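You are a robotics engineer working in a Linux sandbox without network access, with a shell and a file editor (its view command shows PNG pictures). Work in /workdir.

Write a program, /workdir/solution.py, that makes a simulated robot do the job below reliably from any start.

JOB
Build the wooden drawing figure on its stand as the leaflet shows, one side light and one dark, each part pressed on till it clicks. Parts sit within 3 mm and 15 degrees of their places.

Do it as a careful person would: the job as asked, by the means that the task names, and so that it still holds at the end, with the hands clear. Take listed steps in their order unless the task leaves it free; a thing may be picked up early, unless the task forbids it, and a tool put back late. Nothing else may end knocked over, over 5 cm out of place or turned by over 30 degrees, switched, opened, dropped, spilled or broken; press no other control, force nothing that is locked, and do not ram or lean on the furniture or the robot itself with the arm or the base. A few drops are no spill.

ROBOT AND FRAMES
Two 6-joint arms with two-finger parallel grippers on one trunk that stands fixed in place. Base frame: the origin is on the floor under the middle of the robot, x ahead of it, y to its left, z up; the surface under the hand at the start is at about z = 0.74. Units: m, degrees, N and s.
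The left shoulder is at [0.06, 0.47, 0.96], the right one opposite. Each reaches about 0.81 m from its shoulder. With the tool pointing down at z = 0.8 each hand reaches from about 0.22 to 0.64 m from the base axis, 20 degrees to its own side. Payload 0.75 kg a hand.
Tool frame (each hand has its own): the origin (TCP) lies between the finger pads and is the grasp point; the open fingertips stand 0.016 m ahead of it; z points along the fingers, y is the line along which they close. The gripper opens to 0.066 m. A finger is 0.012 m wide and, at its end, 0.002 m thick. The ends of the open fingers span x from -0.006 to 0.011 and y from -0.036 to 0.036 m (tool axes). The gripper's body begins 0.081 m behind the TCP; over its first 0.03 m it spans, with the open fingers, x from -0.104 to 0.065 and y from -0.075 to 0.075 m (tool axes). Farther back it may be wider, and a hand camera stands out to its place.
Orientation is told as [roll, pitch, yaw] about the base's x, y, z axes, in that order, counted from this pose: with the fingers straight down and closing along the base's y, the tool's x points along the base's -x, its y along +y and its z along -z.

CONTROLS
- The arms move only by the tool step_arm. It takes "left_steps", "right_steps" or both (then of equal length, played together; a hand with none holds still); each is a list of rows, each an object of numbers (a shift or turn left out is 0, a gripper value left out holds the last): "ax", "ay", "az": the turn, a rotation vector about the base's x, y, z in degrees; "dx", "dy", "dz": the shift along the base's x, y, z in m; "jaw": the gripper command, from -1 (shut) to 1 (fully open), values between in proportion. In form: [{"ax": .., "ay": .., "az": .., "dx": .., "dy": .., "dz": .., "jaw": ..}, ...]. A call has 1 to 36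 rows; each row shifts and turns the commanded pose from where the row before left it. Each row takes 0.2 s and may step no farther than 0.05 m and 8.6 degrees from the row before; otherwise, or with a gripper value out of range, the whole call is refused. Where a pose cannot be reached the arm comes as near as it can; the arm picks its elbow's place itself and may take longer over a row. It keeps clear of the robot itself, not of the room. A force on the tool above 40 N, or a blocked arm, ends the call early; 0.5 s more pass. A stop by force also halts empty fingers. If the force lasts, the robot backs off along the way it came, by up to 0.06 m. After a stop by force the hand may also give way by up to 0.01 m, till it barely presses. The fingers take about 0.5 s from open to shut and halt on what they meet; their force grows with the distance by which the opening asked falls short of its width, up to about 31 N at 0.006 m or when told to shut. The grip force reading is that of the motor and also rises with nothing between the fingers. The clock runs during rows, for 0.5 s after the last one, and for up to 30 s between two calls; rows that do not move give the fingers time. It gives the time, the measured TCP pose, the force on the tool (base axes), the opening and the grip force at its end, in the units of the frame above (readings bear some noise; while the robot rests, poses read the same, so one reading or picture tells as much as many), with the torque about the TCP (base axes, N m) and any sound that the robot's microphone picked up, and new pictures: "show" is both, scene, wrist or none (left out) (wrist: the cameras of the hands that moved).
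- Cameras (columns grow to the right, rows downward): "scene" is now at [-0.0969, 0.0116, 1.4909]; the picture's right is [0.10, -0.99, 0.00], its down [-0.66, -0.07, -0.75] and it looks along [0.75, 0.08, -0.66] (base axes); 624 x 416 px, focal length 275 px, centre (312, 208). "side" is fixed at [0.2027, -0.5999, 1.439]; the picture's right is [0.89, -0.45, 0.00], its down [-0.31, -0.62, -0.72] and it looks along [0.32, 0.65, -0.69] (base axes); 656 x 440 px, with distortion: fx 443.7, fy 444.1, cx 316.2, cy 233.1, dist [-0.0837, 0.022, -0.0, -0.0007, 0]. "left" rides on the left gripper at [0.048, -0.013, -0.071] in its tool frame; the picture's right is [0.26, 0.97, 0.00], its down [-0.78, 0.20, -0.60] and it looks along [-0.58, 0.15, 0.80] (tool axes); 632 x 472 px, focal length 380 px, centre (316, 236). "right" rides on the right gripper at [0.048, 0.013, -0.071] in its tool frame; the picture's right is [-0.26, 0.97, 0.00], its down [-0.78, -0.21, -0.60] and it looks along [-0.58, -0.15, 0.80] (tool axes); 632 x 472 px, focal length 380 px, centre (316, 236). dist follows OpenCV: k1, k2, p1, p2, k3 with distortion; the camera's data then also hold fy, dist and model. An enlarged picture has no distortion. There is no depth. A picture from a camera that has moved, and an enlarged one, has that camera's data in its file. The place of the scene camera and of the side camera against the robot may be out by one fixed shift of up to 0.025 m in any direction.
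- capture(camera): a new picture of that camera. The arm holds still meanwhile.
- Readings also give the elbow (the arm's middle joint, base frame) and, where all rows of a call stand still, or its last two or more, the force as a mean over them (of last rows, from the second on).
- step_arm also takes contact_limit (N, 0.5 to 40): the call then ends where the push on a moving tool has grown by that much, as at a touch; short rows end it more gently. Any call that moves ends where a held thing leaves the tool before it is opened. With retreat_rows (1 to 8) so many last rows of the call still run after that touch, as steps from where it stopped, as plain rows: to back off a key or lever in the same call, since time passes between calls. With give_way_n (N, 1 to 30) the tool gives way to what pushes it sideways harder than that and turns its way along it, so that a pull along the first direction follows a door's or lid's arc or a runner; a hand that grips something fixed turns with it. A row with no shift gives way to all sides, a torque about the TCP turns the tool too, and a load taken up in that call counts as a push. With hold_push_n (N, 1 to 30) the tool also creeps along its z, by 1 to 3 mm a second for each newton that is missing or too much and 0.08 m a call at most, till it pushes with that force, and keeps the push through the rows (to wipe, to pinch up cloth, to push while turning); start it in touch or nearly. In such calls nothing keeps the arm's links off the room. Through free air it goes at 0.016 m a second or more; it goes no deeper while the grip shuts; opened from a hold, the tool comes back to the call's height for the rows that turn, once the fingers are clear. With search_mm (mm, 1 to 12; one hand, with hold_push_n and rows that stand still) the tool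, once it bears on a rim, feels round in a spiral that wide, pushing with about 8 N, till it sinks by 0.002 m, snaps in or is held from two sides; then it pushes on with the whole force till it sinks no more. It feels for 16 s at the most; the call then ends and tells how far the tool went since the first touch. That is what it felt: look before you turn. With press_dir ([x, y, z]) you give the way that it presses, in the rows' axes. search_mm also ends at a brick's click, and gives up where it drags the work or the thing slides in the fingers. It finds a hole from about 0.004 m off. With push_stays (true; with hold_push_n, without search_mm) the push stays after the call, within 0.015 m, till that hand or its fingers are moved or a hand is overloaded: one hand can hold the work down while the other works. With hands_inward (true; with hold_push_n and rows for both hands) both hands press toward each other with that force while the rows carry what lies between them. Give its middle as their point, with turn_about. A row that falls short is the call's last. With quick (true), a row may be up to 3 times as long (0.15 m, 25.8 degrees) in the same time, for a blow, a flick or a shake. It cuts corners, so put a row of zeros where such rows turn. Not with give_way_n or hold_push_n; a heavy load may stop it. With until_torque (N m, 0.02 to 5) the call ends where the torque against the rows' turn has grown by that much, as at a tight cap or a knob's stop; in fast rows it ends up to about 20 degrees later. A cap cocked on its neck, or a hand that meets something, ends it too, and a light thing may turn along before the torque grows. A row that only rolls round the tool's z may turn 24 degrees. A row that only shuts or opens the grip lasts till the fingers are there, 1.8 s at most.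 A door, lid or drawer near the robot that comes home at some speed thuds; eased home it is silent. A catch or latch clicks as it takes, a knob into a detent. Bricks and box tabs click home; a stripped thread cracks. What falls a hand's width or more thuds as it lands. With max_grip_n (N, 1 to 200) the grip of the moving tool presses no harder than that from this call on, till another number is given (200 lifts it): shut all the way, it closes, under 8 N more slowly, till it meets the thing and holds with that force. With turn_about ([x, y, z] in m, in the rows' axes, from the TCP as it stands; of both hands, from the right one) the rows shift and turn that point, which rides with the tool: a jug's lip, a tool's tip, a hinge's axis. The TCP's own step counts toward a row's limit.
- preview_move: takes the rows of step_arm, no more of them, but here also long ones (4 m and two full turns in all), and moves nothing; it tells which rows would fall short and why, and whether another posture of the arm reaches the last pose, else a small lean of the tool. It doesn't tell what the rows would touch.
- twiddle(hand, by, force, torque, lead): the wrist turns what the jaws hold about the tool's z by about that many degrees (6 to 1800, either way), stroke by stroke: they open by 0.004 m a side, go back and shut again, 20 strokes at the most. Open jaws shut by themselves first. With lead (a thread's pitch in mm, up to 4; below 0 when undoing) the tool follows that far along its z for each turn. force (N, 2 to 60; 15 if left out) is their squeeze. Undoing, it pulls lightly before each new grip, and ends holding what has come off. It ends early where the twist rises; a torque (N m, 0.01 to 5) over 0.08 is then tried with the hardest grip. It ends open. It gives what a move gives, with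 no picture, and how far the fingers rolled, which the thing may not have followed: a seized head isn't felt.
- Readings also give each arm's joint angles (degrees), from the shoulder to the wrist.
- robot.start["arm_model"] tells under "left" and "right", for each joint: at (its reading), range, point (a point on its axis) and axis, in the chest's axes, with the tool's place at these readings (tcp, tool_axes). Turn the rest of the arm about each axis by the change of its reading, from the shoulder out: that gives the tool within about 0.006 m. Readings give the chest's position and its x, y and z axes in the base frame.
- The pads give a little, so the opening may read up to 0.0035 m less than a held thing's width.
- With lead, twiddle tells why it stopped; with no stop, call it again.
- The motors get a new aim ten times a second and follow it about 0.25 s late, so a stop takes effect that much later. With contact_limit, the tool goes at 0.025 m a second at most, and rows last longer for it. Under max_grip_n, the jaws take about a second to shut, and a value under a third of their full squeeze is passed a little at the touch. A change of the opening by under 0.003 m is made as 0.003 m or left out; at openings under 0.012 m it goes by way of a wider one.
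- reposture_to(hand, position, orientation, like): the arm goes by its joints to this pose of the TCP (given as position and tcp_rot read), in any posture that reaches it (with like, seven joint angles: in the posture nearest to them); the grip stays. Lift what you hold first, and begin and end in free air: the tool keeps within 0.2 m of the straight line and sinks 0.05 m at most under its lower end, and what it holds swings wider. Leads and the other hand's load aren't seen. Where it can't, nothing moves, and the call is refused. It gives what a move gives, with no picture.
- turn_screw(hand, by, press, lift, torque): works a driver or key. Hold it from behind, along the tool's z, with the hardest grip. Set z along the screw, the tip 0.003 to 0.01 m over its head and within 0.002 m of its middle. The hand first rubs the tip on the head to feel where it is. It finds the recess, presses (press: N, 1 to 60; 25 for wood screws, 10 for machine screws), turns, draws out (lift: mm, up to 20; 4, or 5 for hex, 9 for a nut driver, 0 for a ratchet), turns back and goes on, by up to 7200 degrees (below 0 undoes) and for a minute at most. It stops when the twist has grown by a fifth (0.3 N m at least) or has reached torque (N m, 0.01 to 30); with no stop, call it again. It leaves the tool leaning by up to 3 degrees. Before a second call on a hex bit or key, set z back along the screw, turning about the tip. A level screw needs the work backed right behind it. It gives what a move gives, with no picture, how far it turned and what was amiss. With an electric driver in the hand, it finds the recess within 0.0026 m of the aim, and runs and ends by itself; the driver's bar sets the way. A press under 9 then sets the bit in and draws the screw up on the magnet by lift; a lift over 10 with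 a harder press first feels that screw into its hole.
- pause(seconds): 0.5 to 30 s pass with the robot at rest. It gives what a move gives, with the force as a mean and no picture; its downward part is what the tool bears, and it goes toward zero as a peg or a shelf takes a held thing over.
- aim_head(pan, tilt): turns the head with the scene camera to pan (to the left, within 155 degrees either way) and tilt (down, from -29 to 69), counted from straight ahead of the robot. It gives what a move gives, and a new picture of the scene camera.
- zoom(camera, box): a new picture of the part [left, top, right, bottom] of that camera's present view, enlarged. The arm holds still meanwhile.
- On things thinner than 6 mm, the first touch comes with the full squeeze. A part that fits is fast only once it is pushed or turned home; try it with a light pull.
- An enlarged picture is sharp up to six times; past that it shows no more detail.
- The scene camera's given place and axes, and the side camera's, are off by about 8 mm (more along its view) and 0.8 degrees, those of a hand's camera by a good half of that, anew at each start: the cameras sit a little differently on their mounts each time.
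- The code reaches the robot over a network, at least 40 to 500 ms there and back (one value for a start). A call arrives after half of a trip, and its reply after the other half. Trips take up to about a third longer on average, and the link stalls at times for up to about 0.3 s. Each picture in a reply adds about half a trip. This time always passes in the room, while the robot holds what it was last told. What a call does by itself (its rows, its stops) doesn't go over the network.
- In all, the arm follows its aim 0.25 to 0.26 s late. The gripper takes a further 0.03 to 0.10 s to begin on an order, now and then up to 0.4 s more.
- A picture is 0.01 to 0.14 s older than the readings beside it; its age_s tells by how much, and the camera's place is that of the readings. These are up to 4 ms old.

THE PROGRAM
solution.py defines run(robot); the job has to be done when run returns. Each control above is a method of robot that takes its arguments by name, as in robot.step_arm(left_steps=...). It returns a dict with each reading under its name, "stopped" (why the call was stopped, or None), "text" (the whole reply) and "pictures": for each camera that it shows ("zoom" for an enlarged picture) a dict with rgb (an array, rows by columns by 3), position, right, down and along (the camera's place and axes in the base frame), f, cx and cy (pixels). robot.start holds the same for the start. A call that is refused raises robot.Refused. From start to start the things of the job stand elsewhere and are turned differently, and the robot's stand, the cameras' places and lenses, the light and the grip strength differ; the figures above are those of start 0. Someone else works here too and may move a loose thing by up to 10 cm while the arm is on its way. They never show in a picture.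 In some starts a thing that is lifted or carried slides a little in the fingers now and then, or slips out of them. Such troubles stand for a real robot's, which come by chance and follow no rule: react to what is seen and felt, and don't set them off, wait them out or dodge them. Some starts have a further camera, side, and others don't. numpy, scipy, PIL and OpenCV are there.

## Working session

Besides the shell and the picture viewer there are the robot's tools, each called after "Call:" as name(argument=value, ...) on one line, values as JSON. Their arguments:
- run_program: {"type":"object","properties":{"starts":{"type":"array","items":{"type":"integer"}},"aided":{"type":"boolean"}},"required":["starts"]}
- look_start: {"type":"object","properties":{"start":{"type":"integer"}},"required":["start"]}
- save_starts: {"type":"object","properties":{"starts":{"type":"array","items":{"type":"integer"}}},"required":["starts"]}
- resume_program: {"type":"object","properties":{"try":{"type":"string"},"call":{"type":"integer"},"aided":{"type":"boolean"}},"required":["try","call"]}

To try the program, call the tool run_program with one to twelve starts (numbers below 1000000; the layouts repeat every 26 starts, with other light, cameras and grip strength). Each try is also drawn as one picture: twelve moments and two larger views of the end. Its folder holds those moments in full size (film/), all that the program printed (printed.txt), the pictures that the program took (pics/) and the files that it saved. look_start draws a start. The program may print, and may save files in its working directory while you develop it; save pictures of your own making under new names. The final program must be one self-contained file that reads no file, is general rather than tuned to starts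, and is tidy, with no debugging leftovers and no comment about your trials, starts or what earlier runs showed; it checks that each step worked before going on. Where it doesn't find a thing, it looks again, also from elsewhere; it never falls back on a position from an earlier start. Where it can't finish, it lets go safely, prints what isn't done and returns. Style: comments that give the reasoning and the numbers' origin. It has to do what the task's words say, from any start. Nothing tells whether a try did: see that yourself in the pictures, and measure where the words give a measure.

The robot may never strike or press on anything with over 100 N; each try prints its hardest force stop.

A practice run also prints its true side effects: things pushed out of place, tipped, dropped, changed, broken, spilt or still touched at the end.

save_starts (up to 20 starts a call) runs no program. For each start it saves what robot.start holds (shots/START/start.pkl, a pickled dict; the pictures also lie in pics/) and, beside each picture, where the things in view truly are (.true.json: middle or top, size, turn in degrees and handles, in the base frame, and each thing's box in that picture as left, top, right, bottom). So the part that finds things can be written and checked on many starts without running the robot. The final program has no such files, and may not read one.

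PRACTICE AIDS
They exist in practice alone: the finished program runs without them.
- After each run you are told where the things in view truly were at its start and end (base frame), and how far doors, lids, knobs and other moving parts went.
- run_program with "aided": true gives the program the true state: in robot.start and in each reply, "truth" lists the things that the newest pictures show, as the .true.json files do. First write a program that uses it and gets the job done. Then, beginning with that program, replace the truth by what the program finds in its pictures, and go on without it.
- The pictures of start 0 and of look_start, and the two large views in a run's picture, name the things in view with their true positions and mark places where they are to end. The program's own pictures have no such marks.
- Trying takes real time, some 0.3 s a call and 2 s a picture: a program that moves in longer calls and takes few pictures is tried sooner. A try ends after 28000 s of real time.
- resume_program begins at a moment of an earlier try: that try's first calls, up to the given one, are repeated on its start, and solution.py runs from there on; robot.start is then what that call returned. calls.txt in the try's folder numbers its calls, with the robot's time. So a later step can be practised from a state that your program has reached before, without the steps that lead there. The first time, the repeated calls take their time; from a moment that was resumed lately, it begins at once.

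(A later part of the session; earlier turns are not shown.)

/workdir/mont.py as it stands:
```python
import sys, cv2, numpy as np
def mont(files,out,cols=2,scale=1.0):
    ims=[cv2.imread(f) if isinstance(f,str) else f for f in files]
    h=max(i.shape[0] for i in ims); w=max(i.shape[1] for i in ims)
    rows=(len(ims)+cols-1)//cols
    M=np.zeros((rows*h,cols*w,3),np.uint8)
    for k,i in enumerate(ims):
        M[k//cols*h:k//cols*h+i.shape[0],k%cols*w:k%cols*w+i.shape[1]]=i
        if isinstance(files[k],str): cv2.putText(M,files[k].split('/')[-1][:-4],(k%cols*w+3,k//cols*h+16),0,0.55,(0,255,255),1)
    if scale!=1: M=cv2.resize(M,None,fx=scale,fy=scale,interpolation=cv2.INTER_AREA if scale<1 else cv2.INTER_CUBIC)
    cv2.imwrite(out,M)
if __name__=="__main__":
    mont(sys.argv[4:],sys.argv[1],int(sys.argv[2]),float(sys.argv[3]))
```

```bash
cd /workdir && sed -n 1,420p /tmp/tidy.py
```

```text
"""Builds the wooden drawing figure on its stand.

The parts are found by fitting their outlines to enlarged pictures. The stand is set between the arms,
and the parts follow in the leaflet's order. A part that no hand can both take and press on is first put
down where one can. The arms are some millimetres and degrees off their readings, so every part is
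measured against its pin, by the head's camera and by both hands' cameras, before it is lowered on and
pushed till it snaps. After a setback the hands are cleared, the table is surveyed anew, and the work goes on.
"""

import collections
import copy
import functools
import itertools

import cv2
import numpy as np
from scipy.sparse.csgraph import dijkstra
from scipy.spatial import ConvexHull, KDTree
from scipy.spatial.transform import Rotation

MM = 1e-3
DEG = np.pi / 180
UP = np.array([0.0, 0.0, 1.0])
ORIGIN = np.zeros(3)
# Chance keeps a second try at something from being just like the first.
RANDOM = np.random.default_rng(0)


# ---------------------------------------------------------------------------
# Poses (4 x 4 matrices)
# ---------------------------------------------------------------------------

def unit(v):
    v = np.asarray(v, float)
    return v / (np.linalg.norm(v, axis=-1, keepdims=True) + 1e-12)


def pose(rot=None, at=(0, 0, 0)):
    out = np.eye(4)
    if rot is not None:
        out[:3, :3] = rot
    out[:3, 3] = at
    return out


def shift(x=0.0, y=0.0, z=0.0):
    return pose(None, (x, y, z))


def turn(vector, about=(0, 0, 0)):
    """The turn by a rotation vector about a point."""
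    rot = cv2.Rodrigues(np.array(vector, float))[0]
    return pose(rot, about - rot @ np.asarray(about, float))


def rx(angle):
    return turn((angle, 0, 0))


def ry(angle):
    return turn((0, angle, 0))


def rz(angle):
    return turn((0, 0, angle))


def rotvec(T):
    return Rotation.from_matrix(T[:3, :3]).as_rotvec()


def inv(T):
    return np.linalg.inv(T)


def apply(T, points):
    return np.asarray(points, float) @ T[:3, :3].T + T[:3, 3]


def frame(z, x, at=(0, 0, 0)):
    """The pose with this z axis whose x axis is nearest to x."""
    z = unit(z)
    x = unit(np.asarray(x, float) - z * (z @ x))
    return pose(np.column_stack([x, np.cross(z, x), z]), at)


def swing(a, b):
    """The rotation vector of the shortest turn from direction a to b."""
    axis = np.cross(unit(a), unit(b))
    return unit(axis) * np.arctan2(np.linalg.norm(axis), unit(a) @ unit(b))


def angle(a, b):
    return np.linalg.norm(swing(a, b))


def gap(A, B):
    """Distance and angle between two poses."""
    return np.linalg.norm(A[:3, 3] - B[:3, 3]), np.linalg.norm(rotvec(inv(A) @ B))


def alike(A, B, degrees):
    """Whether poses A are turned by less than this against B."""
    return np.einsum("...ij,ij", A[..., :3, :3], B[:3, :3]) > 1 + 2 * np.cos(degrees * DEG)


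def blend(A, B, share):
    """The pose that share of the straight way from A to B."""
    rot = turn(rotvec(B @ inv(A)) * share)[:3, :3] @ A[:3, :3]
    return pose(rot, A[:3, 3] + share * (B[:3, 3] - A[:3, 3]))


# ---------------------------------------------------------------------------
# Shapes
# ---------------------------------------------------------------------------
# Sizes are in mm, measured from the outlines in close-up pictures. A part's frame has its origin
# at the mouth of its hole and z up along the figure; x runs from the light side to the dark one,
# and the toes point along -y. Turned pieces are given as (height, radius).

PROFILES = {
    "pin": [(0, 2.0), (6.6, 2.0), (8, 1.0)],
    "shin ball": [(0, 5.8), (2, 6.9), (4.5, 7.1), (6.8, 6.75), (9.5, 5.2)],
    "shin": [(9.7, 5.9), (10.6, 6.2), (29, 8.0), (41.4, 8.9), (51.4, 8.3), (56, 6.4)],
    "thigh ball": [(0, 6.6), (2.3, 8), (5.5, 8.4), (8.1, 7.9), (11.2, 6.1)],
    "thigh": [(10.9, 6.3), (11.9, 7.9), (32.2, 10.1), (46, 11.1), (57, 10.5), (62, 8.2)],
    "upper arm ball": [(0, 6.5), (2.6, 8), (5.5, 8.3), (8, 7.9), (10.7, 6.4)],
    "upper arm": [(11, 6.9), (12, 9.1), (44.5, 7.2), (48, 5.8)],
    "forearm ball": [(0, 5.4), (2, 6.5), (4.2, 6.8), (6.5, 6.4), (8.7, 5.1)],
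    "forearm": [(8.8, 5.3), (9.8, 6.5), (33, 5.65), (36, 4.4)],
    "hand ball": [(0, 5.4), (2, 6.5), (4.2, 6.8), (6.5, 6.4), (9.6, 5), (12.8, 3.9)],
    "hand": [(10, 6.5), (16, 9.1), (24, 9.45), (31.9, 7.5), (36, 3.4)],
    "hips": [(0, 29.2), (3.2, 31), (11.9, 31), (24, 27), (32.3, 19.7)],
    "chest ball": [(0, 10), (4, 12.3), (7.8, 13), (12.5, 12.3), (16, 9.7)],
    "chest": [(15, 17.3), (18.2, 21), (41, 26.7), (55, 28.6), (61.6, 26.1), (64.6, 13)],
    "shoulder": [(42.5, 3.6), (45, 7.7), (47.2, 9.5), (52.8, 11.2), (58, 10.4), (59.5, 8)],
    "head ball": [(0, 5.8), (2.2, 7.1), (4.9, 7.6), (7.4, 7.3), (10, 5.7)],
    "head": [(8.6, 6.1), (15.2, 10.1), (19, 12.3), (28, 14.55), (35.7, 14), (42.6, 10.3), (46, 4)],
    "stand": [(0, 55), (14.7, 55), (18, 51.7)],
    "rod": [(18, 2.5), (160, 2.5), (162, 1.6)],
}
# Depth over width of the pieces that are oval.
OVAL = {"hand": 0.51, "hips": 0.54, "chest": 0.57}
# Corners (half width, y, height) of a foot and of its print on the stand.
FOOT = [(5.1, 11.8, 0), (7.7, 6.6, 0), (8.4, -17.6, 0), (5.7, -28.4, 0), (0.6, -31.3, 0),
        (5.6, 12, 0.9), (8.4, 6.7, 1), (9.05, -18, 1), (6.2, -29, 1), (0.7, -32, 1),
        (5.6, 12, 14), (8.4, 6.7, 13.9), (9.05, -18, 11.8), (6.2, -29, 9.6), (0.7, -32, 9.1),
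        (4.35, 9.7, 16), (6.7, 5.4, 16), (7.1, -17.5, 14.1), (3.75, -29.2, 11.7)]
PRINT = [(6.5, 13, 18.1), (9.5, 6.3, 18.1), (10.3, -18.2, 18.1), (7.3, -30, 18.1), (0.4, -33.5, 18.1)]
LEGS, SHOULDERS, PIN = 19.0, 37.5, 8.0
# The board that the kit lies on: its size, and its parking pins as (across, along) from its middle.
BOARD = (250, 600, 9)
BOARD_PINS = ([(9, s * v) for s in (-1, 1) for v in (110, 185, 255)]
              + [(-70, s * v) for s in (-1, 1) for v in (185, 255)] + [(86, -135), (86, 221)])
BOARD_RIM = [(u * BOARD[0] / 100, v * BOARD[1] / 240) for u in range(-50, 51) for v in range(-120, 121) if abs(u) == 50 or abs(v) == 120]
TABLE = 0.74
FLOOR = TABLE + BOARD[2] * MM


class Piece:
    """A convex piece: its corners, its faces' planes, and what it looks like."""

    def __init__(self, corners, stuff):
        self.points, self.stuff = np.asarray(corners, float) * MM, stuff
        planes = ConvexHull(self.points, qhull_options="QJ").equations
        self.planes = planes[np.unique(planes.round(3), axis=0, return_index=True)[1]]

    def outside(self, points):
        """How far points lie outside, at least (below 0: inside)."""
        return (points @ self.planes[:, :3].T + self.planes[:, 3]).max(-1)


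def turned(name, stuff, x=0.0, z=0.0):
    height, radius = np.array(PROFILES[name], float).T[..., None]
    around = np.linspace(0, 2 * np.pi, int(np.clip(radius.max() * 4, 12, 56)) // 4 * 4, endpoint=False)
    rings = [x + radius * np.cos(around), radius * OVAL.get(name, 1) * np.sin(around), z + height + 0 * around]
    return Piece(np.stack(rings, -1).reshape(-1, 3), stuff)


def mirrored(corners, stuff, x=0.0):
    return Piece(np.vstack([corners, np.multiply(corners, (-1, 1, 1))]) + (x, 0, 0), stuff)


def box(xs, ys, zs, stuff="black"):
    return Piece(list(itertools.product(xs, ys, zs)), stuff)


def kind_of(name):
    return name.replace("light ", "").replace("dark ", "")


def height_of(name):
    """Where a part's pin begins (mm)."""
    return 16 if "foot" in name else PROFILES[kind_of(name)][-1][0]


def pieces_of(name):
    kind, wood, top = kind_of(name), "dark" if "dark" in name else "light", height_of(name)
    if kind == "stand":
        return [turned("stand", wood), turned("rod", "metal"),
                mirrored(PRINT, "cream", -LEGS), turned("pin", "metal", -LEGS, top),
                mirrored(PRINT, "dark", LEGS), turned("pin", "metal", LEGS, top)]
    out = [mirrored(FOOT, wood)] if kind == "foot" else [turned(k, wood) for k in (kind, kind + " ball") if k in PROFILES]
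    if kind not in ("hand", "head"):
        out.append(turned("pin", "metal", 0, top))
    if kind == "chest":
        for x, stuff in ((-SHOULDERS, "light"), (SHOULDERS, "dark")):
            out += [turned("shoulder", stuff, x), turned("pin", "metal", x, height_of("shoulder"))]
    return out


class Thing:
    """Rigid pieces with a pose."""

    def __init__(self, name, T, pieces=None):
        self.name, self.T = name, T
        self.pieces = pieces or SHAPES[name]
        self.points = np.vstack([piece.points for piece in self.pieces])
        solid = np.vstack([piece.points for piece in self.pieces if piece.stuff != "metal"])
        self.middle = (solid.min(0) + solid.max(0)) / 2
        # The share of its outline that fits, out of how many points; its merit as a find; and, for the
        # chest, how much paler its light shoulder has looked than its dark one.
        self.score, self.seen, self.merit, self.contrast = 0.0, 0, 0.0, 0.0

    @property
    def centre(self):
        return apply(self.T, self.middle)


def both(*kinds):
    return [shade + kind for kind in kinds for shade in ("light ", "dark ")]


# The leaflet's order.
ORDER = ["stand"] + both("foot", "shin", "thigh") + ["hips", "chest", "head"] + both("upper arm", "forearm", "hand")
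SHAPES = {name: pieces_of(name) for name in ORDER}


# What each kind is pressed onto.
BEARERS = {"foot": "stand", "shin": "foot", "thigh": "shin", "hips": "thigh", "chest": "hips", "head": "chest",
           "upper arm": "chest", "forearm": "upper arm", "hand": "forearm"}


def bearers_of(name):
    other = "dark" if "light" in name else "light" if "dark" in name else "neither"
    return [below for below in ORDER if kind_of(below) == BEARERS.get(kind_of(name)) and other not in below]


def seat_of(name):
    """A part's place in the stand's frame."""
    if name == "stand":
        return np.eye(4)
    kind, below = kind_of(name), bearers_of(name)[0]
    x = (SHOULDERS if "arm" in kind or kind == "hand" else LEGS) * (("dark" in name) - ("light" in name))
    return shift(x * MM, 0, seat_of(below)[2, 3] + height_of("shoulder" if kind == "upper arm" else below) * MM)


# A finger's edges, as (z, half width, distance beyond half the opening). Its middle lies at x = 2.4.
FINGER = [(16, 4.6, 0.1), (16, 5.7, 0.9), (-14, 14.5, 2.7), (-14, 11.6, 14.7), (-60, 30, 7), (-60, 28, 36)]
PADS = 2.4
# The rest of a hand, from its outline (x, z) and half width: rail, camera, bracket opposite the camera, wrist.
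HAND_BODY = [Piece([(x, side * half, z) for x, z in outline for side in (-1, 1)], "black") for outline, half in (
    ([(-38, -81), (30, -81), (30, -112), (-38, -112)], 75),
    ([(65, -83), (57, -70), (40, -79), (25, -88), (48, -93)], 24),
    ([(-106, -92), (-117, -116), (-74, -141), (-36, -138), (-36, -110)], 25),
    ([(-36, -112), (36, -112), (36, -235), (-36, -235)], 36))]


@functools.cache
def fingers(opening, edges=6):
    return [Piece([(PADS + s * half, side * (opening / MM / 2 + y), z) for z, half, y in FINGER[:edges] for s in (-1, 1)],
                  "black") for side in (-1, 1)]


# ---------------------------------------------------------------------------
# Pictures and outline fitting
# ---------------------------------------------------------------------------

def ramp(value, low, high):
    return np.clip((value - low) / (high - low), 0, 1)


def woodness(rgb):
    """How much colours look like either wood.

    Both woods have red over blue by 0.45 to 0.7 (log); board, table, paper and gripper stay under
    0.3. The woods' green is 0.1 to 0.45 over their blue; in yellow things it is more, in pink ones less.
    Where bright wood overexposes the red, that is made up for.
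    """
    r, g, b = np.moveaxis(np.log(rgb + 8), -1, 0)
    r = r + 0.25 * ramp(rgb[..., 0], 245, 253) * ramp(g - b, 0.08, 0.18)
    return ramp(r - b, 0.22, 0.42) * ramp(r - g, 0.02, 0.12) * ramp(g - b, 0.68, 0.55) * ramp(g - b, -0.04, 0.05)


class View:
    """A picture with its camera. T is the camera's pose (x right, y down, z along)."""

    def __init__(self, picture):
        rot = np.column_stack([picture[k] for k in ("right", "down", "along")])
        self.T = pose(Rotation.from_matrix(rot).as_matrix(), picture["position"])
        self.f = picture["f"]
        # The given centre counts from the picture's corner, array indices from the first pixel's middle.
        self.centre = np.array([picture["cx"], picture["cy"]]) - 0.5
        self.rgb = cv2.GaussianBlur(picture["rgb"].astype(np.float32), (0, 0), 0.8)
        self.size = np.array(self.rgb.shape[1::-1])
        self.wood = woodness(self.rgb).astype(np.float32)

    def project(self, points):
        """Pixels and depths of points."""
        local = apply(inv(self.T), points)
        depth = np.maximum(local[..., 2], 0.005)
        return local[..., :2] / depth[..., None] * self.f + self.centre, depth

    def ray(self, pixels):
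        pixels = np.asarray(pixels, float)
        local = np.concatenate([(pixels - self.centre) / self.f, np.ones(pixels.shape[:-1] + (1,))], -1)
        return local @ self.T[:3, :3].T

    def on_plane(self, pixels, z):
        ray = self.ray(pixels)
        return self.T[:3, 3] + ray * ((z - self.T[2, 3]) / ray[..., 2:])

    def holds(self, pixels, border=0):
        return ((pixels > border) & (pixels < self.size - 1 - border)).all(-1)


def sample(image, pixels):
    pixels = pixels.astype(np.float32)
    return cv2.remap(image, pixels[..., 0], pixels[..., 1], cv2.INTER_LINEAR, borderMode=cv2.BORDER_REPLICATE)


class Hull:
    """The outline of one piece of a thing in a view."""

    def __init__(self, view, thing, piece):
        self.thing, self.piece = thing, piece
        points = apply(thing.T, piece.points)
        pixels, depth = view.project(points)
        self.low, self.high = pixels.min(0), pixels.max(0)
        self.shows = depth.max() > 0.02 and (self.high > 0).all() and (self.low < view.size).all()
        self.ahead = depth.min() > 0.01
        self.index = cv2.convexHull(pixels.astype(np.float32), returnPoints=False)[:, 0]
        self.points, self.corners, self.depth = points[self.index], pixels[self.index], depth[self.index]
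        self.edges = np.roll(self.corners, -1, 0) - self.corners
        self.normals = unit(self.edges[:, ::-1] * [1, -1])
        self.offsets = (self.normals * self.corners).sum(1)
        self.eye = apply(inv(thing.T), view.T[:3, 3])

    def outside(self, pixels):
        """How far pixels lie outside (below 0: inside)."""
        return (pixels @ self.normals.T - self.offsets).max(1)

    def hides(self, points):
        """Whether points that show within the outline lie behind every face that looks at the camera."""
        planes = self.piece.planes
        planes = planes[planes[:, :3] @ self.eye + planes[:, 3] > 0]
        return (apply(inv(self.thing.T), points) @ planes[:, :3].T + planes[:, 3] < -0.05 * MM).all(1)

    def walk(self, spacing):
        """Points spaced evenly along the outline, with their edges' numbers and shares along these."""
        lengths = np.linalg.norm(np.roll(self.points, -1, 0) - self.points, axis=1)
        ends = np.cumsum(lengths)
        way = np.arange(spacing / 2, ends[-1], max(spacing, ends[-1] / 200))
        edge = np.searchsorted(ends, way)
        share = 1 - (ends[edge] - way) / lengths[edge]
        return self.points[edge] + share[:, None] * (np.roll(self.points, -1, 0) - self.points)[edge], edge, share


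class Outline:
    """Points on the visible outlines of things in a view, one every 1.5 mm. Screens only hide."""

    def __init__(self, view, things, screens=()):
        self.view = view
        hulls = [Hull(view, thing, piece) for thing in [*things, *screens] for piece in thing.pieces]
        hulls = [hull for hull in hulls if hull.shows and (hull.ahead or hull.thing.name != "body")]
        found = [(np.zeros((0, 3)), np.zeros((0, 2)), np.zeros(0, int))]
        for k, hull in enumerate(hulls):
            if hull.thing in things and hull.ahead:
                places, edge, _ = hull.walk(1.5 * MM)
                found.append((places, hull.normals[edge], np.full(len(edge), k)))
        places, normals, source = map(np.concatenate, zip(*found))
        stuff = np.array([hull.piece.stuff for hull in hulls] + [""])[source]
        owner = np.array([things.index(hull.thing) if hull.thing in things else -1 for hull in hulls] + [-1])[source]
        pixels, depth = view.project(places)
        keep = view.holds(pixels, 4)
        for k, hull in enumerate(hulls):
            # Edges within 0.7 mm of what may hide them can't be told from its own.
            margin = max(1.5, 0.7 * MM * view.f / hull.depth.mean()) * (2 if hull.thing in screens else 1)
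            near = np.flatnonzero(keep & (source != k) & (pixels > hull.low - margin).all(1)
                                  & (pixels < hull.high + margin).all(1))
            if not len(near):
                continue
            out = hull.outside(pixels[near])
            own = owner[near] == (things.index(hull.thing) if hull.thing in things else -1)
            seam = own & (stuff[near] == hull.piece.stuff) & (hull.outside(pixels[near] + normals[near]) < 1)
            inside = places[near].copy()
            rim = out > -1
            if rim.any():
                inward = unit(hull.corners.mean(0) - pixels[near[rim]]) * (out[rim, None] + 1.5) * 1.5
                inside[rim] = view.T[:3, 3] + view.ray(pixels[near[rim]] + inward) * depth[near[rim], None]
            keep[near[seam | ((out < np.where(own, 0, margin)) & hull.hides(inside))]] = False
        self.places, self.pixels, self.normals = places[keep], pixels[keep], normals[keep]
        self.stuff, self.owner, self.scale = stuff[keep], owner[keep], view.f / depth[keep]

    def edges(self, way):
        """How strong, and how like the expected one, an edge is at these distances (pixels) along each normal."""
        step = way[1] - way[0]
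        inset, span = max(2, int(round(2 / step))), max(1, int(round(1 / step)))
        way = way[0] + np.arange(-inset, len(way) + inset) * step
        line = self.pixels[:, None] + way[None, :, None] * self.normals[:, None]
        side = self.normals[:, None, ::-1] * [1, -1] * max(1.2, step / 2)
        rgb = sum(sample(self.view.rgb, line + k * side) for k in (-1, 0, 1)) / 3
        wood = sample(self.view.wood, line)
        at = np.arange(inset, len(way) - inset)
        inner, outer = np.log(rgb[:, at - inset] + 8), np.log(rgb[:, at + inset] + 8)
        strength = np.linalg.norm(rgb[:, at + span] - rgb[:, at - span], axis=2)
        strength /= (rgb[:, at - inset] + rgb[:, at + inset]).mean(2) / 2 + 30
        more = np.moveaxis(inner - outer, 2, 0)
        wood_in, wood_out = wood[:, at - inset], wood[:, at + inset]
        # Wood has to lie inside its edge, with something less red outside or, if it is dark, paler.
        wooden = wood_in * np.maximum(0.25, np.maximum(1 - wood_out, ramp(more[0] - more[2], 0.08, 0.25)))
```

```bash
cd /workdir; env | grep -i "thread\|omp\|blas"; python3 -c "
import threadpoolctl" ; python3 -c "
import numpy as np, cv2; print(np.__version__, cv2.__version__, cv2.getNumThreads())"; cat t50.py | head -30; cat dev.py; cat final.py
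```

```text
2.3.5 4.12.0 2
exec(open('dev.py').read())
log=lambda *a:None
for run,call in (('046_start93',572),('046_start93',594),('046_start93',735),('040_start15',0),('046_start97',0),('042_start56',645)):
    if not call:
        call=[int(l.split()[0][1:]) for l in open(f'runs/{run}/log.txt') if 'STEP chest' in l][-1]
    try: c=last_state(run,call)
    except Exception as e: print(e); continue
    o,s=c.next_step('chest'); T=s.goal@s.grip
    print(run,call,o,s.arm.name,round(s.cost,1),s.final,'firm',s.firm,round(s.width*1e3),s.goal[:3,3]*1e3,s.goal[:3,2],T[:3,2],round(s.arm.joints(T,True)[2]/DEG))
    if not s.final:
        c.things[o].T=s.goal; c.moved[o]+=1; o,s=c.next_step('chest'); T=s.goal@s.grip
        print('    then',o,s.arm.name,round(s.cost,1),s.final,'firm',s.firm,round(s.width*1e3),s.goal[:3,3]*1e3,T[:3,2],round(s.arm.joints(T,True)[2]/DEG))
import glob,json,pickle,os,sys,time
for _f in sorted(glob.glob('/workdir/src/[a-y]_*.py')): exec(compile(open(_f).read(),_f,'exec'))
from mont import mont
np.set_printoptions(precision=2,suppress=True,linewidth=200)
def load(f):
    p=json.load(open(f[:-4]+'.json')); p['rgb']=cv2.imread(f)[:,:,::-1].copy(); return p
def draw(v,things,screens=(),gain=1,k=1):
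    im=cv2.resize(np.clip(v.rgb[:,:,::-1]*gain,0,255).astype(np.uint8),None,fx=k,fy=k)
    o=Outline(v,things,screens)
    if len(o.places):
        d,s=o.find(.0008)
        for p,a,b,sc in zip(o.pixels,d,s,o.scale): cv2.circle(im,tuple(np.round(((p+.5)*k-.5)*8).astype(int)),8,(255,255,0) if b>.3 and abs(a)<max(.0005,1/sc) else (255,0,255),-1,cv2.LINE_AA,3)
    return im
class Fake:
    def __init__(s,start): s.start=pickle.load(open(f'/workdir/shots/{start%26 if start%26<20 else 0}/start.pkl','rb'))
def cell(path):
    d=pickle.load(open(path,'rb')); s=int(path.split('start')[1].split('/')[0])
    c=Worker(Fake(s)); c.things={n:Thing(n,T) for n,T in d['things'].items()}; c.clutter=d['clutter']; c.built=d['built']; c.scene_fix=d['fix']
    c.board=Board(d['board']); c.board.things=c.things
    for a in c.arms:
        for k,v in d['arms'][a.name].items(): setattr(a,k,v)
        a.T=a.tool(a.q)
        if path.startswith("states"): a.note_pose(c.home(a)); a.aim=a.q
    return c

def state(run,call):
    s=int(run.split('start')[1])
    class U(pickle.Unpickler):
        def persistent_load(_,p): return globals()[p[1]] if p[0]=='cls' else SHAPES[p[1]] if p[0]=='shape' else Fake(s)
    return upgrade(U(open('/workdir/runs/%s/state%04d.pkl'%(run,call),'rb')).load())
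def upgrade(c):
    c.__dict__.setdefault('decoys',[]); c.__dict__.setdefault('unheard',[]); [t.__dict__.setdefault('contrast',0) for t in c.things.values()]; c.board.things=c.things
    for a in c.arms: a.__dict__.setdefault('barred',[]); a.__dict__.setdefault('tries',collections.Counter())
    return c

def logged(run,n):
    "the view, things and screens of debug picture n"
    calls,T,things,screens=pickle.load(open(f'/workdir/runs/{run}/d{n:03d}.pkl','rb'))
    im=cv2.imread(f'/workdir/runs/{run}/d{n:03d}.jpg'); best=None
    for f in glob.glob(f'/workdir/runs/{run}/pics/*.png'):
        k=int(os.path.basename(f).split('_')[0])
        if not calls-6<=k<=calls+60: continue
        o=cv2.imread(f)
        if o.shape!=im.shape: continue
        e=np.abs(cv2.GaussianBlur(o,(0,0),.8).astype(int)-im).mean()
        if best is None or e<best[0]: best=e,f
    v=View(load(best[1])); v.T=T
    return v,things,screens

def picture_of(run,n):
    "the raw picture behind debug picture n"
    calls=pickle.load(open(f'/workdir/runs/{run}/d{n:03d}.pkl','rb'))[0]
    im=cv2.imread(f'/workdir/runs/{run}/d{n:03d}.jpg'); best=None
    for f in glob.glob(f'/workdir/runs/{run}/pics/*.png'):
        k=int(os.path.basename(f).split('_')[0])
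        if not calls-6<=k<=calls+60: continue
        o=cv2.imread(f)
        if o.shape!=im.shape: continue
        e=np.abs(cv2.GaussianBlur(o,(0,0),.8).astype(int)-im).mean()
        if best is None or e<best[0]: best=e,f
    return load(best[1])
def noted(run,n): return pickle.load(open(f'/workdir/runs/{run}/d{n:03d}.pkl','rb'))
def last_state(run,call):
    k=max(k for k in (int(f[-8:-4]) for f in glob.glob(f'/workdir/runs/{run}/state*.pkl')) if k<=call)
    return state(run,k)
class Replay:
    def __init__(s,pics): s.pics=list(pics); s.snaps=0
    def __call__(s,control,**k):
        p=s.pics.pop(0); return {'pictures':{n:p for n in ('zoom','left','right','scene')}}
def show(*w):
    out=[];w=list(w)
    while w:
        x=w.pop(0)
        if isinstance(x,View):
            t,s=w.pop(0),w.pop(0); SHOWN.append(draw(x,t,s)); out.append(' '.join('%s:%.2f'%(a.name[:2]+a.name.split()[-1][:2],a.score) for a in t if a.seen>10))
        elif isinstance(x,(float,np.floating)): out.append('%.2f'%x)
        elif isinstance(x,np.ndarray): out.append('['+' '.join('%.1f'%v for v in x.ravel())+']')
        else: out.append(str(x))
    print(*out)
SHOWN=[]
def sheet(path,ims,cols,k=.8):
    fs=[]
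    for i,im in enumerate(ims): cv2.imwrite(f'/tmp/s{i}.png',im); fs.append(f'/tmp/s{i}.png')
    os.system(f'python3 /workdir/mont.py {path} {cols} {k} '+' '.join(fs))
"""Writes the tidy single file: the sources without the logging."""
import ast,glob,re,sys
src=''.join(open(f).read() for f in sorted(glob.glob('/workdir/src/[a-y]_*.py')))
def drop(a):
    global src
    assert src.count(a)==1,a
    src=src.replace(a,'')
drop('def log(*words):\n    pass\n\n\n')
drop('''        for view in views + [own]:
            log("", view, self.figure + [part], screens)
''')
drop('        change = inv(pads) @ part.T @ inv(hand.T @ arm.grip) @ pads\n')
drop('        self.force = np.array(reply.get(key + "mean force", reply[key + "force"]))\n')
lines=src.split('\n'); gone=set()
for n in ast.walk(ast.parse(src)):
    if isinstance(n,ast.Expr) and isinstance(n.value,ast.Call) and getattr(n.value.func,'id','')=='log': gone|=set(range(n.lineno-1,n.end_lineno))
src='\n'.join(l for i,l in enumerate(lines) if i not in gone).rstrip()+'\n'
ast.parse(src); assert not re.search(r'(?<!np\.)\blog\(',src)
open(sys.argv[1],'w').write(src)Traceback (most recent call last):
  File "<string>", line 2, in <module>
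    import threadpoolctl
ModuleNotFoundError: No module named 'threadpoolctl'
```

```bash
cd /workdir && for d in runs/046_*; do echo $d $(tail -1 $d/printed.txt) $(tail -1 $d/log.txt | cut -c1-30); done; sed -n 420,800p /tmp/tidy.py
```

```text
runs/046_start83 1031 calls 3456 s c1029 3452s 297p check d430 st
runs/046_start84 967 calls 3644 s c965 3640s 276p check d415 st:
runs/046_start86 925 calls 3516 s c923 3512s 242p check d381 st:
runs/046_start88 972 calls 3177 s c970 3174s 247p check d412 st:
runs/046_start89 947 calls 3805 s c945 3802s 303p check d394 st:
runs/046_start90 965 calls 3378 s c963 3374s 337p check d416 st:
runs/046_start92 964 calls 3028 s c962 3025s 290p check d401 st:
runs/046_start93 1255 calls 3954 s c1255 3954s 380p SETBACK no ha
runs/046_start95 858 calls 2885 s c856 2882s 213p check d367 st:
runs/046_start97 1002 calls 3642 s c1000 3638s 254p check d417 st
        wooden = wood_in * np.maximum(0.25, np.maximum(1 - wood_out, ramp(more[0] - more[2], 0.08, 0.25)))
        like = {"light": wooden * ramp(inner[..., 0], 3.9, 4.4),
                "dark": np.maximum(wooden * ramp(more[0], 1.0, 0.6), wood_in * ramp(-more[0], 0.2, 0.5)),
                "cream": ramp(more[2], 0.05, 0.25),
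                "metal": 0.5 * (1 - 0.8 * wood_in),
                "black": ramp(-more[1], 0.15, 0.6) * ramp(inner[..., 1], 4.6, 4.2),
                "board": ramp(more[2] - more[1], 0.03, 0.1) * (1 - wood_out)}
        likeness = sum((self.stuff == stuff)[:, None] * value for stuff, value in like.items())
        return strength, cv2.blur(likeness.astype(np.float32), (3, 1))

    def find(self, reach):
        """The nearest fitting edge within reach (m) of each point: how far out it lies (m), and how sure that is."""
        reach = np.maximum(reach * self.scale, 2.5)
        step = max(0.5, np.median(reach) / 14)
        way = np.arange(-1, 2 * int(np.median(reach) * 1.3 / step) + 2) * step
        way -= way.mean()
        strength, likeness = self.edges(way)
        rank = np.sqrt(strength) * likeness * np.exp(-0.5 * (way / reach[:, None]) ** 2)
        rows = np.arange(len(reach))
        best = rank[:, 1:-1].argmax(1) + 1
        sure = ramp(rank[rows, best], 0.04, 0.35)
        for _ in range(2):
            uphill = np.stack([strength[rows, best + k] for k in (-1, 0, 1)]).argmax(0) - 1
            best = np.clip(best + uphill, 1, len(way) - 2)
        before, peak, after = (strength[rows, best + k] for k in (-1, 0, 1))
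        fine = np.clip(0.5 * (after - before) / np.maximum(2 * peak - before - after, 1e-6), -1, 1)
        return (way[best] + fine * step) / self.scale, sure * ramp(peak, 0.03, 0.12)

    def slopes(self):
        """How far the points move along their normals for each metre that they are shifted."""
        local = apply(inv(self.view.T), self.places)
        along = -(self.normals * local[:, :2]).sum(1) / local[:, 2]
        return np.column_stack([self.normals, along]) @ self.view.T[:3, :3].T


class Slack:
    """One way in which poses may be wrong: the members move together about a hinge, by these sigmas."""

    def __init__(self, members, hinge, shifts, turns):
        self.members, self.hinge = members, hinge
        self.sigma = np.r_[np.broadcast_to(shifts, 3) * MM, np.broadcast_to(turns, 3) * DEG]
        self.used = np.zeros(6)

    def move(self, step):
        change = self.hinge @ shift(*step[:3]) @ turn(step[3:]) @ inv(self.hinge)
        for member in self.members:
            member.T = change @ member.T
        self.hinge = shift(*(self.hinge[:3, :3] @ step[:3])) @ self.hinge
        self.used = self.used + step


def fit(views, things, slacks, reaches, screens=()):
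    """Takes up the slacks so that the things' outlines lie on the pictures' edges.

    Each round looks for edges within the next of the reaches (mm). Leaves in each thing the share
    of its outline that found its edge (score), and gives the covariance of the slacks.
    """
    prior = np.diag(np.concatenate([slack.sigma for slack in slacks]) ** -2)
    known = prior
    for reach in np.multiply(reaches, MM):
        rows = []
        for view in views:
            line = Outline(view, things, screens)
            if not len(line.places):
                continue
            g = line.slopes()
            columns = []
            for slack in slacks:
                sign = np.array([thing in slack.members for thing in things])[line.owner] * 1.0 - (view in slack.members)
                lever = np.cross(line.places - slack.hinge[:3, 3], g)
                columns += [sign[:, None] * (part @ slack.hinge[:3, :3]) for part in (g, lever)]
            rows.append((np.hstack(columns), *line.find(reach), line.scale, line.owner))
        if not rows:
            break
        J, miss, sure, scale, owner = map(np.concatenate, zip(*rows))
        # Edges are good to 0.4 pixels and shapes to 0.15 mm, but their errors hold over three points or so.
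        noise = np.hypot(0.4 / scale, 0.15 * MM)
        spread = np.maximum(reach / 3, 1.5 * noise)
        used = np.concatenate([slack.used for slack in slacks])
        step = np.zeros(len(used))
        for _ in range(4):
            weight = sure / (1 + ((miss - J @ step) / spread) ** 2) ** 2 / (3 * np.maximum(noise, reach / 6) ** 2)
            known = J.T @ (J * weight[:, None]) + prior
            step = np.linalg.solve(known, J.T @ (weight * miss) - prior @ used)
        for slack, share in zip(slacks, step.reshape(-1, 6)):
            slack.move(share)
        agree = np.minimum(2 * sure, 1) * np.exp(-0.5 * ((miss - J @ step) / (2 * noise)) ** 2)
        for k, thing in enumerate(things):
            mine = owner == k
            thing.score, thing.seen = agree[mine].sum() / (mine.sum() + 3), mine.sum()
    return np.linalg.inv(known)


def fit_or_search(views, things, slacks, reaches, screens, clues, reach):
    """Fits as things stand, and again after shifting the first slack's members to where the clues (things) show best.

    A search may be misled by look-alikes, and a fit by edges nearby; the one with more outline on edges is kept.
    """
    found = search(views, clues, [*screens, *(thing for thing in things if thing not in clues)], slacks[0].members, reach)
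    members, tried = [*things, *(member for slack in slacks for member in slack.members)], []
    start = [vars(member).copy() for member in members]
    for first in [ORIGIN] + [found] * int(np.linalg.norm(found) > 1.5 * MM):
        for member, state in zip(members, start):
            vars(member).update(state)
        fresh = [copy.copy(slack) for slack in slacks]
        fresh[0].move(np.r_[first @ fresh[0].hinge[:3, :3], 0, 0, 0])
        fit(views, things, fresh, reaches, screens)
        tried.append((sum((thing.score - 0.3) * thing.seen for thing in things), [vars(member).copy() for member in members]))
    for member, state in zip(members, max(tried, key=lambda entry: entry[0])[1]):
        vars(member).update(state)


def mean_score(things):
    return np.average([thing.score for thing in things], weights=[thing.seen + 1 for thing in things])


def matches(line, wooden, shifts):
    """How well these points of an outline would lie on wooden edges after each of these shifts."""
    view = line.view
    wooden = wooden[::len(wooden) // 400 + 1]
    # Work at about a pixel a millimetre.
    shrink = min(1.0, 1000 / np.median(line.scale[wooden]))
    rgb, wood = (cv2.resize(image, None, fx=shrink, fy=shrink, interpolation=cv2.INTER_AREA) for image in (view.rgb, view.wood))
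    middle = line.places[wooden].mean(0)
    offsets = np.round(np.clip((view.project(middle + shifts)[0] - view.project(middle)[0]) * shrink, -200, 200)).astype(int)
    level = rgb.mean(2) + 30
    across, down = (cv2.Sobel(rgb, -1, k, 1 - k) / 4 for k in (1, 0))
    r = np.abs(offsets).max()
    total = np.zeros((2 * r + 1, 2 * r + 1), np.float32)
    bins = np.round(np.arctan2(*line.normals[wooden].T[::-1]) / (np.pi / 6)).astype(int) % 12
    for k in set(bins):
        c, s = np.cos(k * np.pi / 6), np.sin(k * np.pi / 6)
        inner, outer = (cut(wood, (round(side * 2 * c), round(side * 2 * s)), wood.shape[::-1]) for side in (-1, 1))
        edge = np.minimum(np.linalg.norm(c * across + s * down, axis=2) / level, 0.25) * inner * (1 - 0.65 * outer)
        edge = np.pad(cv2.GaussianBlur(edge, (0, 0), 1.3), r + 1)
        for u, v in np.round((line.pixels[wooden[bins == k]] + 0.5) * shrink + 0.5).astype(int):
            total += edge[v:v + 2 * r + 1, u:u + 2 * r + 1]
    return total[offsets[:, 1] + r, offsets[:, 0] + r] / np.sqrt(len(wooden))


def search(views, things, screens, members, reach):
    """The shift of the members (things and views), up to reach, that lays outlines best on wooden edges. One view tells no depth."""
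    lines = []
    for view in views:
        moving = [thing for thing in things if (thing in members) != (view in members)]
        line = Outline(view, moving, [*screens, *(thing for thing in things if thing not in moving)])
        if len(wooden := np.flatnonzero(np.isin(line.stuff, ("light", "dark")))) >= 15:
            lines.append((line, wooden, -1 if view in members else 1))
    if not lines:
        return ORIGIN
    way = np.arange(-reach, reach, MM)
    shifts = np.stack(np.meshgrid(way, way, way if len(lines) > 1 else 0), -1).reshape(-1, 3) @ lines[0][0].view.T[:3, :3].T
    total = sum(matches(line, wooden, sign * shifts) for line, wooden, sign in lines) + 1e-6
    return shifts[(total * np.exp(-0.3 * (shifts ** 2).sum(1) / reach ** 2)).argmax()]


def cut(image, corner, size):
    """A window (column, row; width, height) of a map, with zeros beyond its border."""
    return cv2.warpAffine(image, np.float32([[1, 0, -corner[0]], [0, 1, -corner[1]]]), (int(size[0]), int(size[1])),
                          flags=cv2.INTER_NEAREST)


# ---------------------------------------------------------------------------
# The arms
# ---------------------------------------------------------------------------

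# Link lengths, from robot.start["arm_model"]: elbow offset, upper arm, forearm, wrist to TCP.
ELBOW, UPPER, FORE, HAND = 0.0595, 0.3, 0.3, 0.1998
# The joints' limits, and the ranges used in plans. In these the wrist always bends the same way and
# the elbow never straightens, so that no path crosses a singular posture.
LIMITS = np.radians([[-175, 175], [-104, 70], [2, 178], [-175, 175], [-105, 126], [-175, 175]])
RANGES = np.radians([[-168, 168], [-95, 69], [27, 173], [-168, 168], [19, 120], [-168, 168]])
# The elbow is never sent straighter than this; here a millimetre of reach already takes 2 degrees of it.
STRAIGHT = 22 * DEG
# The joints' stiffness (N m a radian), from how far they yield to a known load.
STIFFNESS = np.array([230, 185, 230, 60, 75, 40])
# The widest opening, and the one under which the fingers are empty (the 5 mm rod reads as little as 2 mm).
STROKE, EMPTY = 0.066, 1 * MM


class Setback(Exception):
    """A step didn't work; the message says what was seen or felt."""


class Link:
    """Calls the robot's controls, and counts how many more joints are heard to snap home than to pop loose."""

    def __init__(self, robot):
        self.robot, self.start, self.snaps = robot, robot.start, 0

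    def __call__(self, control, **arguments):
        try:
            reply = getattr(self.robot, control)(**arguments)
        except self.robot.Refused as refusal:
            raise Setback(f"{control} was refused ({refusal})") from refusal
        heard = str(reply.get("heard"))
        self.snaps += heard.count("snap") - heard.count("pop")
        return reply


def axis_turns(axis, angles):
    """Rotation matrices about the y (1) or z (2) axis."""
    i, j = (axis + 1) % 3, (axis + 2) % 3
    out = np.zeros(np.shape(angles) + (3, 3))
    out[..., axis, axis] = 1
    out[..., i, i] = out[..., j, j] = np.cos(angles)
    out[..., j, i] = np.sin(angles)
    out[..., i, j] = -np.sin(angles)
    return out


class Arm:
    """One arm. Its commanded pose is tracked as joint angles (aim), beside the read ones (q)."""

    def __init__(self, link, name):
        self.link, self.name = link, name
        self.side = 1 if name == "left" else -1
        self.shoulder = np.add(link.start["chest position"], link.start["arm_model"][name]["point"][1])
        self.note(link.start)
        # Where the last move was to take the joints, and what has been learnt of their sag.
        self.aim, self.goal, self.trim = self.q, self.q, np.zeros(6)
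        # The camera's pose on the tool as it is given, and as it is measured.
        self.lens = View(link.start["pictures"][name])
        self.mount = self.camera = inv(self.T) @ self.lens.T
        # What the pictures add to the read pose: a shift (base axes) and a turn (tool axes).
        self.off, self.askew = np.zeros(3), np.eye(4)
        self.sightings = []
        # Whether a stop has left the command unknown; and the poses beyond which the robot wouldn't go.
        self.adrift, self.barred = False, []
        # The thing held, its pose in the tool's frame, its weight, and the tool's pose where it was taken.
        self.load, self.grip, self.weight, self.source = None, None, 0.0, None
        # By name, how often this arm has tried to press a part on.
        self.tries = collections.Counter()

    def note(self, reply):
        """Takes over this arm's readings."""
        key = self.name + "_"
        rot = Rotation.from_euler("xyz", reply[key + "tcp_rot"], degrees=True).as_matrix() * [-1, 1, -1]
        self.note_pose(pose(rot, reply[key + "position"]))
        self.opening = reply[key + "finger_gap"]
        return reply

    def note_pose(self, T):
        self.T, self.q = T, self.joints(T, anyhow=True)

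    def where(self):
        """Where the tool is believed to be."""
        return shift(*self.off) @ self.T @ self.askew

    def reading(self, T):
        """What the tool's pose reads when it is at T."""
        return shift(*-self.off) @ T @ inv(self.askew)

    def seen_at(self, T):
        self.off = T[:3, 3] - self.T[:3, 3]
        self.askew = turn(rotvec(inv(self.T) @ T))
        self.sightings.append(np.r_[self.q, self.off, rotvec(self.askew)])

    def recall(self, q):
        """Expects the tool to be off as it was seen to be in like postures."""
        if self.sightings:
            seen = np.array(self.sightings)
            weights = (np.linalg.norm((seen[:, :6] - q) * (1, 1, 1, 1, 1, 0.3), axis=1) + 0.2) ** -6
            mean = np.average(seen[:, 6:], axis=0, weights=weights)
            self.off, self.askew = mean[:3], turn(mean[3:])

    def links(self, q):
        """The elbows, wrists and tool poses at these joint angles."""
        q = np.moveaxis(np.asarray(q), -1, 0)
        rot = axis_turns(2, -self.side * q[0]) @ axis_turns(1, q[1])
        elbow = self.shoulder + rot @ [ELBOW, 0, UPPER]
        rot = rot @ axis_turns(1, q[2])
        wrist = elbow + rot[..., 2] * FORE
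        rot = rot @ axis_turns(2, -self.side * q[3]) @ axis_turns(1, q[4]) @ axis_turns(2, -self.side * q[5])
        T = np.zeros(q.shape[1:] + (4, 4))
        T[..., :3, :3], T[..., :3, 3], T[..., 3, 3] = rot, wrist + rot[..., 2] * HAND, 1
        return elbow, wrist, T

    def tool(self, q):
        return self.links(q)[2]

    def cloud(self):
        """Points on hand, load and forearm."""
        pieces = [*HAND_BODY, *fingers(round(self.opening, 2))]
        corners = [piece.points for piece in pieces] + ([apply(self.grip, self.load.points[::20])] if self.load else [])
        local = np.vstack([(points[:, None] * share + points * (1 - share)).reshape(-1, 3) for points in corners for share in (0.25, 0.5)])
        elbow, wrist, _ = self.links(self.q)
        around = np.vstack([np.eye(3), -np.eye(3)]) * 0.04
        local = local[np.unique(np.round(local / 0.012), axis=0, return_index=True)[1]]
        return np.vstack([apply(self.where(), local), (np.linspace(elbow, wrist, 12)[:, None] + around).reshape(-1, 3)])

    def joints(self, T, anyhow=False):
        """The joint angles for tool poses; NaN where they are out of range."""
        x, y, z = np.moveaxis(T[..., :3, 3] - HAND * T[..., :3, 2] - self.shoulder, -1, 0)
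        upper, kink = np.hypot(ELBOW, UPPER), np.arctan2(ELBOW, UPPER)
        bend = np.arccos(np.clip((x * x + y * y + z * z - upper ** 2 - FORE ** 2) / (2 * upper * FORE), -1, np.cos(STRAIGHT - kink)))
        heading = np.arctan2(y, x)
        lift = np.arctan2(np.hypot(x, y), z) - np.arctan2(FORE * np.sin(bend), upper + FORE * np.cos(bend)) - kink
        rest = axis_turns(1, -lift - bend - kink) @ axis_turns(2, -heading) @ T[..., :3, :3]
        q = np.stack([-self.side * heading, lift, bend + kink,
                      -self.side * np.arctan2(rest[..., 1, 2], rest[..., 0, 2]),
                      np.arccos(np.clip(rest[..., 2, 2], -1, 1)),
                      -self.side * np.arctan2(rest[..., 2, 1], -rest[..., 2, 0])], -1)
        inside = ((q >= RANGES[:, 0]) & (q <= RANGES[:, 1])).all(-1, keepdims=True)
        return q if anyhow else np.where(inside, q, np.nan)

    def slopes(self, q, at=(0, 0, 0)):
        """How a point on the tool shifts for each radian of each joint (a column each)."""
        return ((self.tool(q + np.eye(6) * 1e-5) - self.tool(q))[:, :3] @ np.r_[at, 1]).T / 1e-5

    def lag(self, q, way):
        """How far the command has to lead each joint that comes to rest at q, going this way (-1, 0, 1).

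        Gravity sags shoulder and elbow, and friction grows with the same load (both measured by
        stepping the joints to and fro).
        """
        elbow, wrist, T = self.links(q)
        out = unit((wrist - self.shoulder) * [1, 1, 0])
        reach = (0.7 * wrist + 0.3 * T[:3, 3] - self.shoulder) @ out
        fore = (0.7 * wrist + 0.3 * T[:3, 3] - elbow) @ out
        levers = self.slopes(q)[2]
        sag = np.array([0, -2.35 * reach, -1.9 * fore, 2.8 * levers[3], 2.3 * levers[4], 0])
        play = np.array([0.3, 0.1 + 1.35 * reach, 0.2 + 1.1 * fore, 0.16, 0.14, 0.28])
        return (sag + way * play) * DEG + self.trim + levers * self.weight / STIFFNESS

    def thrust(self, q, at):
        """How much further the command has to lead to push down with a newton, without twist, at a point (tool frame)."""
        return -self.slopes(q, at)[2] / STIFFNESS

    def rows(self, path, pace):
        """Rows that take the command along straight lines in joint space."""
        out = []
        for q0, q1 in zip([self.aim] + path, path):
            probe = self.tool(np.linspace(q0, q1, 9))
            far, turned = 8 * np.max([gap(A, B) for A, B in zip(probe, probe[1:])], axis=0)
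            count = int(max(far / 0.04, max(turned, np.abs(q1 - q0).max()) / (7 * DEG)) / pace) + 1
            poses = self.tool(np.linspace(q0, q1, count + 1))
            for A, B in zip(poses, poses[1:]):
                step = np.r_[B[:3, 3] - A[:3, 3], rotvec(B @ inv(A)) / DEG]
                out.append(dict(zip(("dx", "dy", "dz", "ax", "ay", "az"), step.tolist())))
        return out

    def step(self, rows, **options):
        reply = self.note(self.link("step_arm", **{self.name + "_steps": rows}, **options))
        # A row that falls short ends the call, too. Either leaves the command where the arm got to.
        if reply["stopped"] or "out of reach" in reply["text"]:
            self.aim, self.adrift = self.q, True
            self.barred += [self.T] * ("would meet" in reply["text"])
            raise Setback(f"the {self.name} arm was stopped ({reply['stopped'] or 'out of reach'})")

    def drive(self, path, pace=1.0):
        """Takes the command through these joint angles."""
        path = list(np.clip(path, LIMITS[:, 0] + 0.3 * DEG, LIMITS[:, 1] - 0.3 * DEG))
        rows = self.rows(path, pace)
        for first in range(0, len(rows), 36):
            self.step(rows[first:first + 36])
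        self.aim = path[-1]

    def anchor(self, q):
        """Sets the command to q outright. Needed after calls that move it by themselves; in free air only."""
        T = self.tool(q)
        rot = Rotation.from_matrix(T[:3, :3] * [-1, 1, -1]).as_euler("xyz", degrees=True)
        self.note(self.link("reposture_to", hand=self.name, position=T[:3, 3].tolist(), orientation=rot.tolist(),
                            like=np.insert(q / DEG, 2, 0).tolist()))
        self.aim, self.adrift = q, False

    def slide(self, goals, pace, turning=1):
        """Goes through joint angles that lie close together.

        A joint that turns back first has to take up its friction. That is done on the spot, or else
        the joints would set off one after the other and swing the tool some millimetres aside. A joint
        that is to stay is aimed at the middle of its friction, where it sticks.
        """
        path, q = [], self.q
        for self.goal in goals:
            way = np.sign(self.goal - q) * (np.abs(self.goal - q) > 0.02 * DEG) * turning
            lead = self.lag(self.goal, way)
            path += [q + lead, self.goal + lead]
            q = self.goal
        self.drive(path, pace)
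        # Each call scatters by 0.1 to 0.3 degrees a joint, so little of one miss is taken for a steady one.
```

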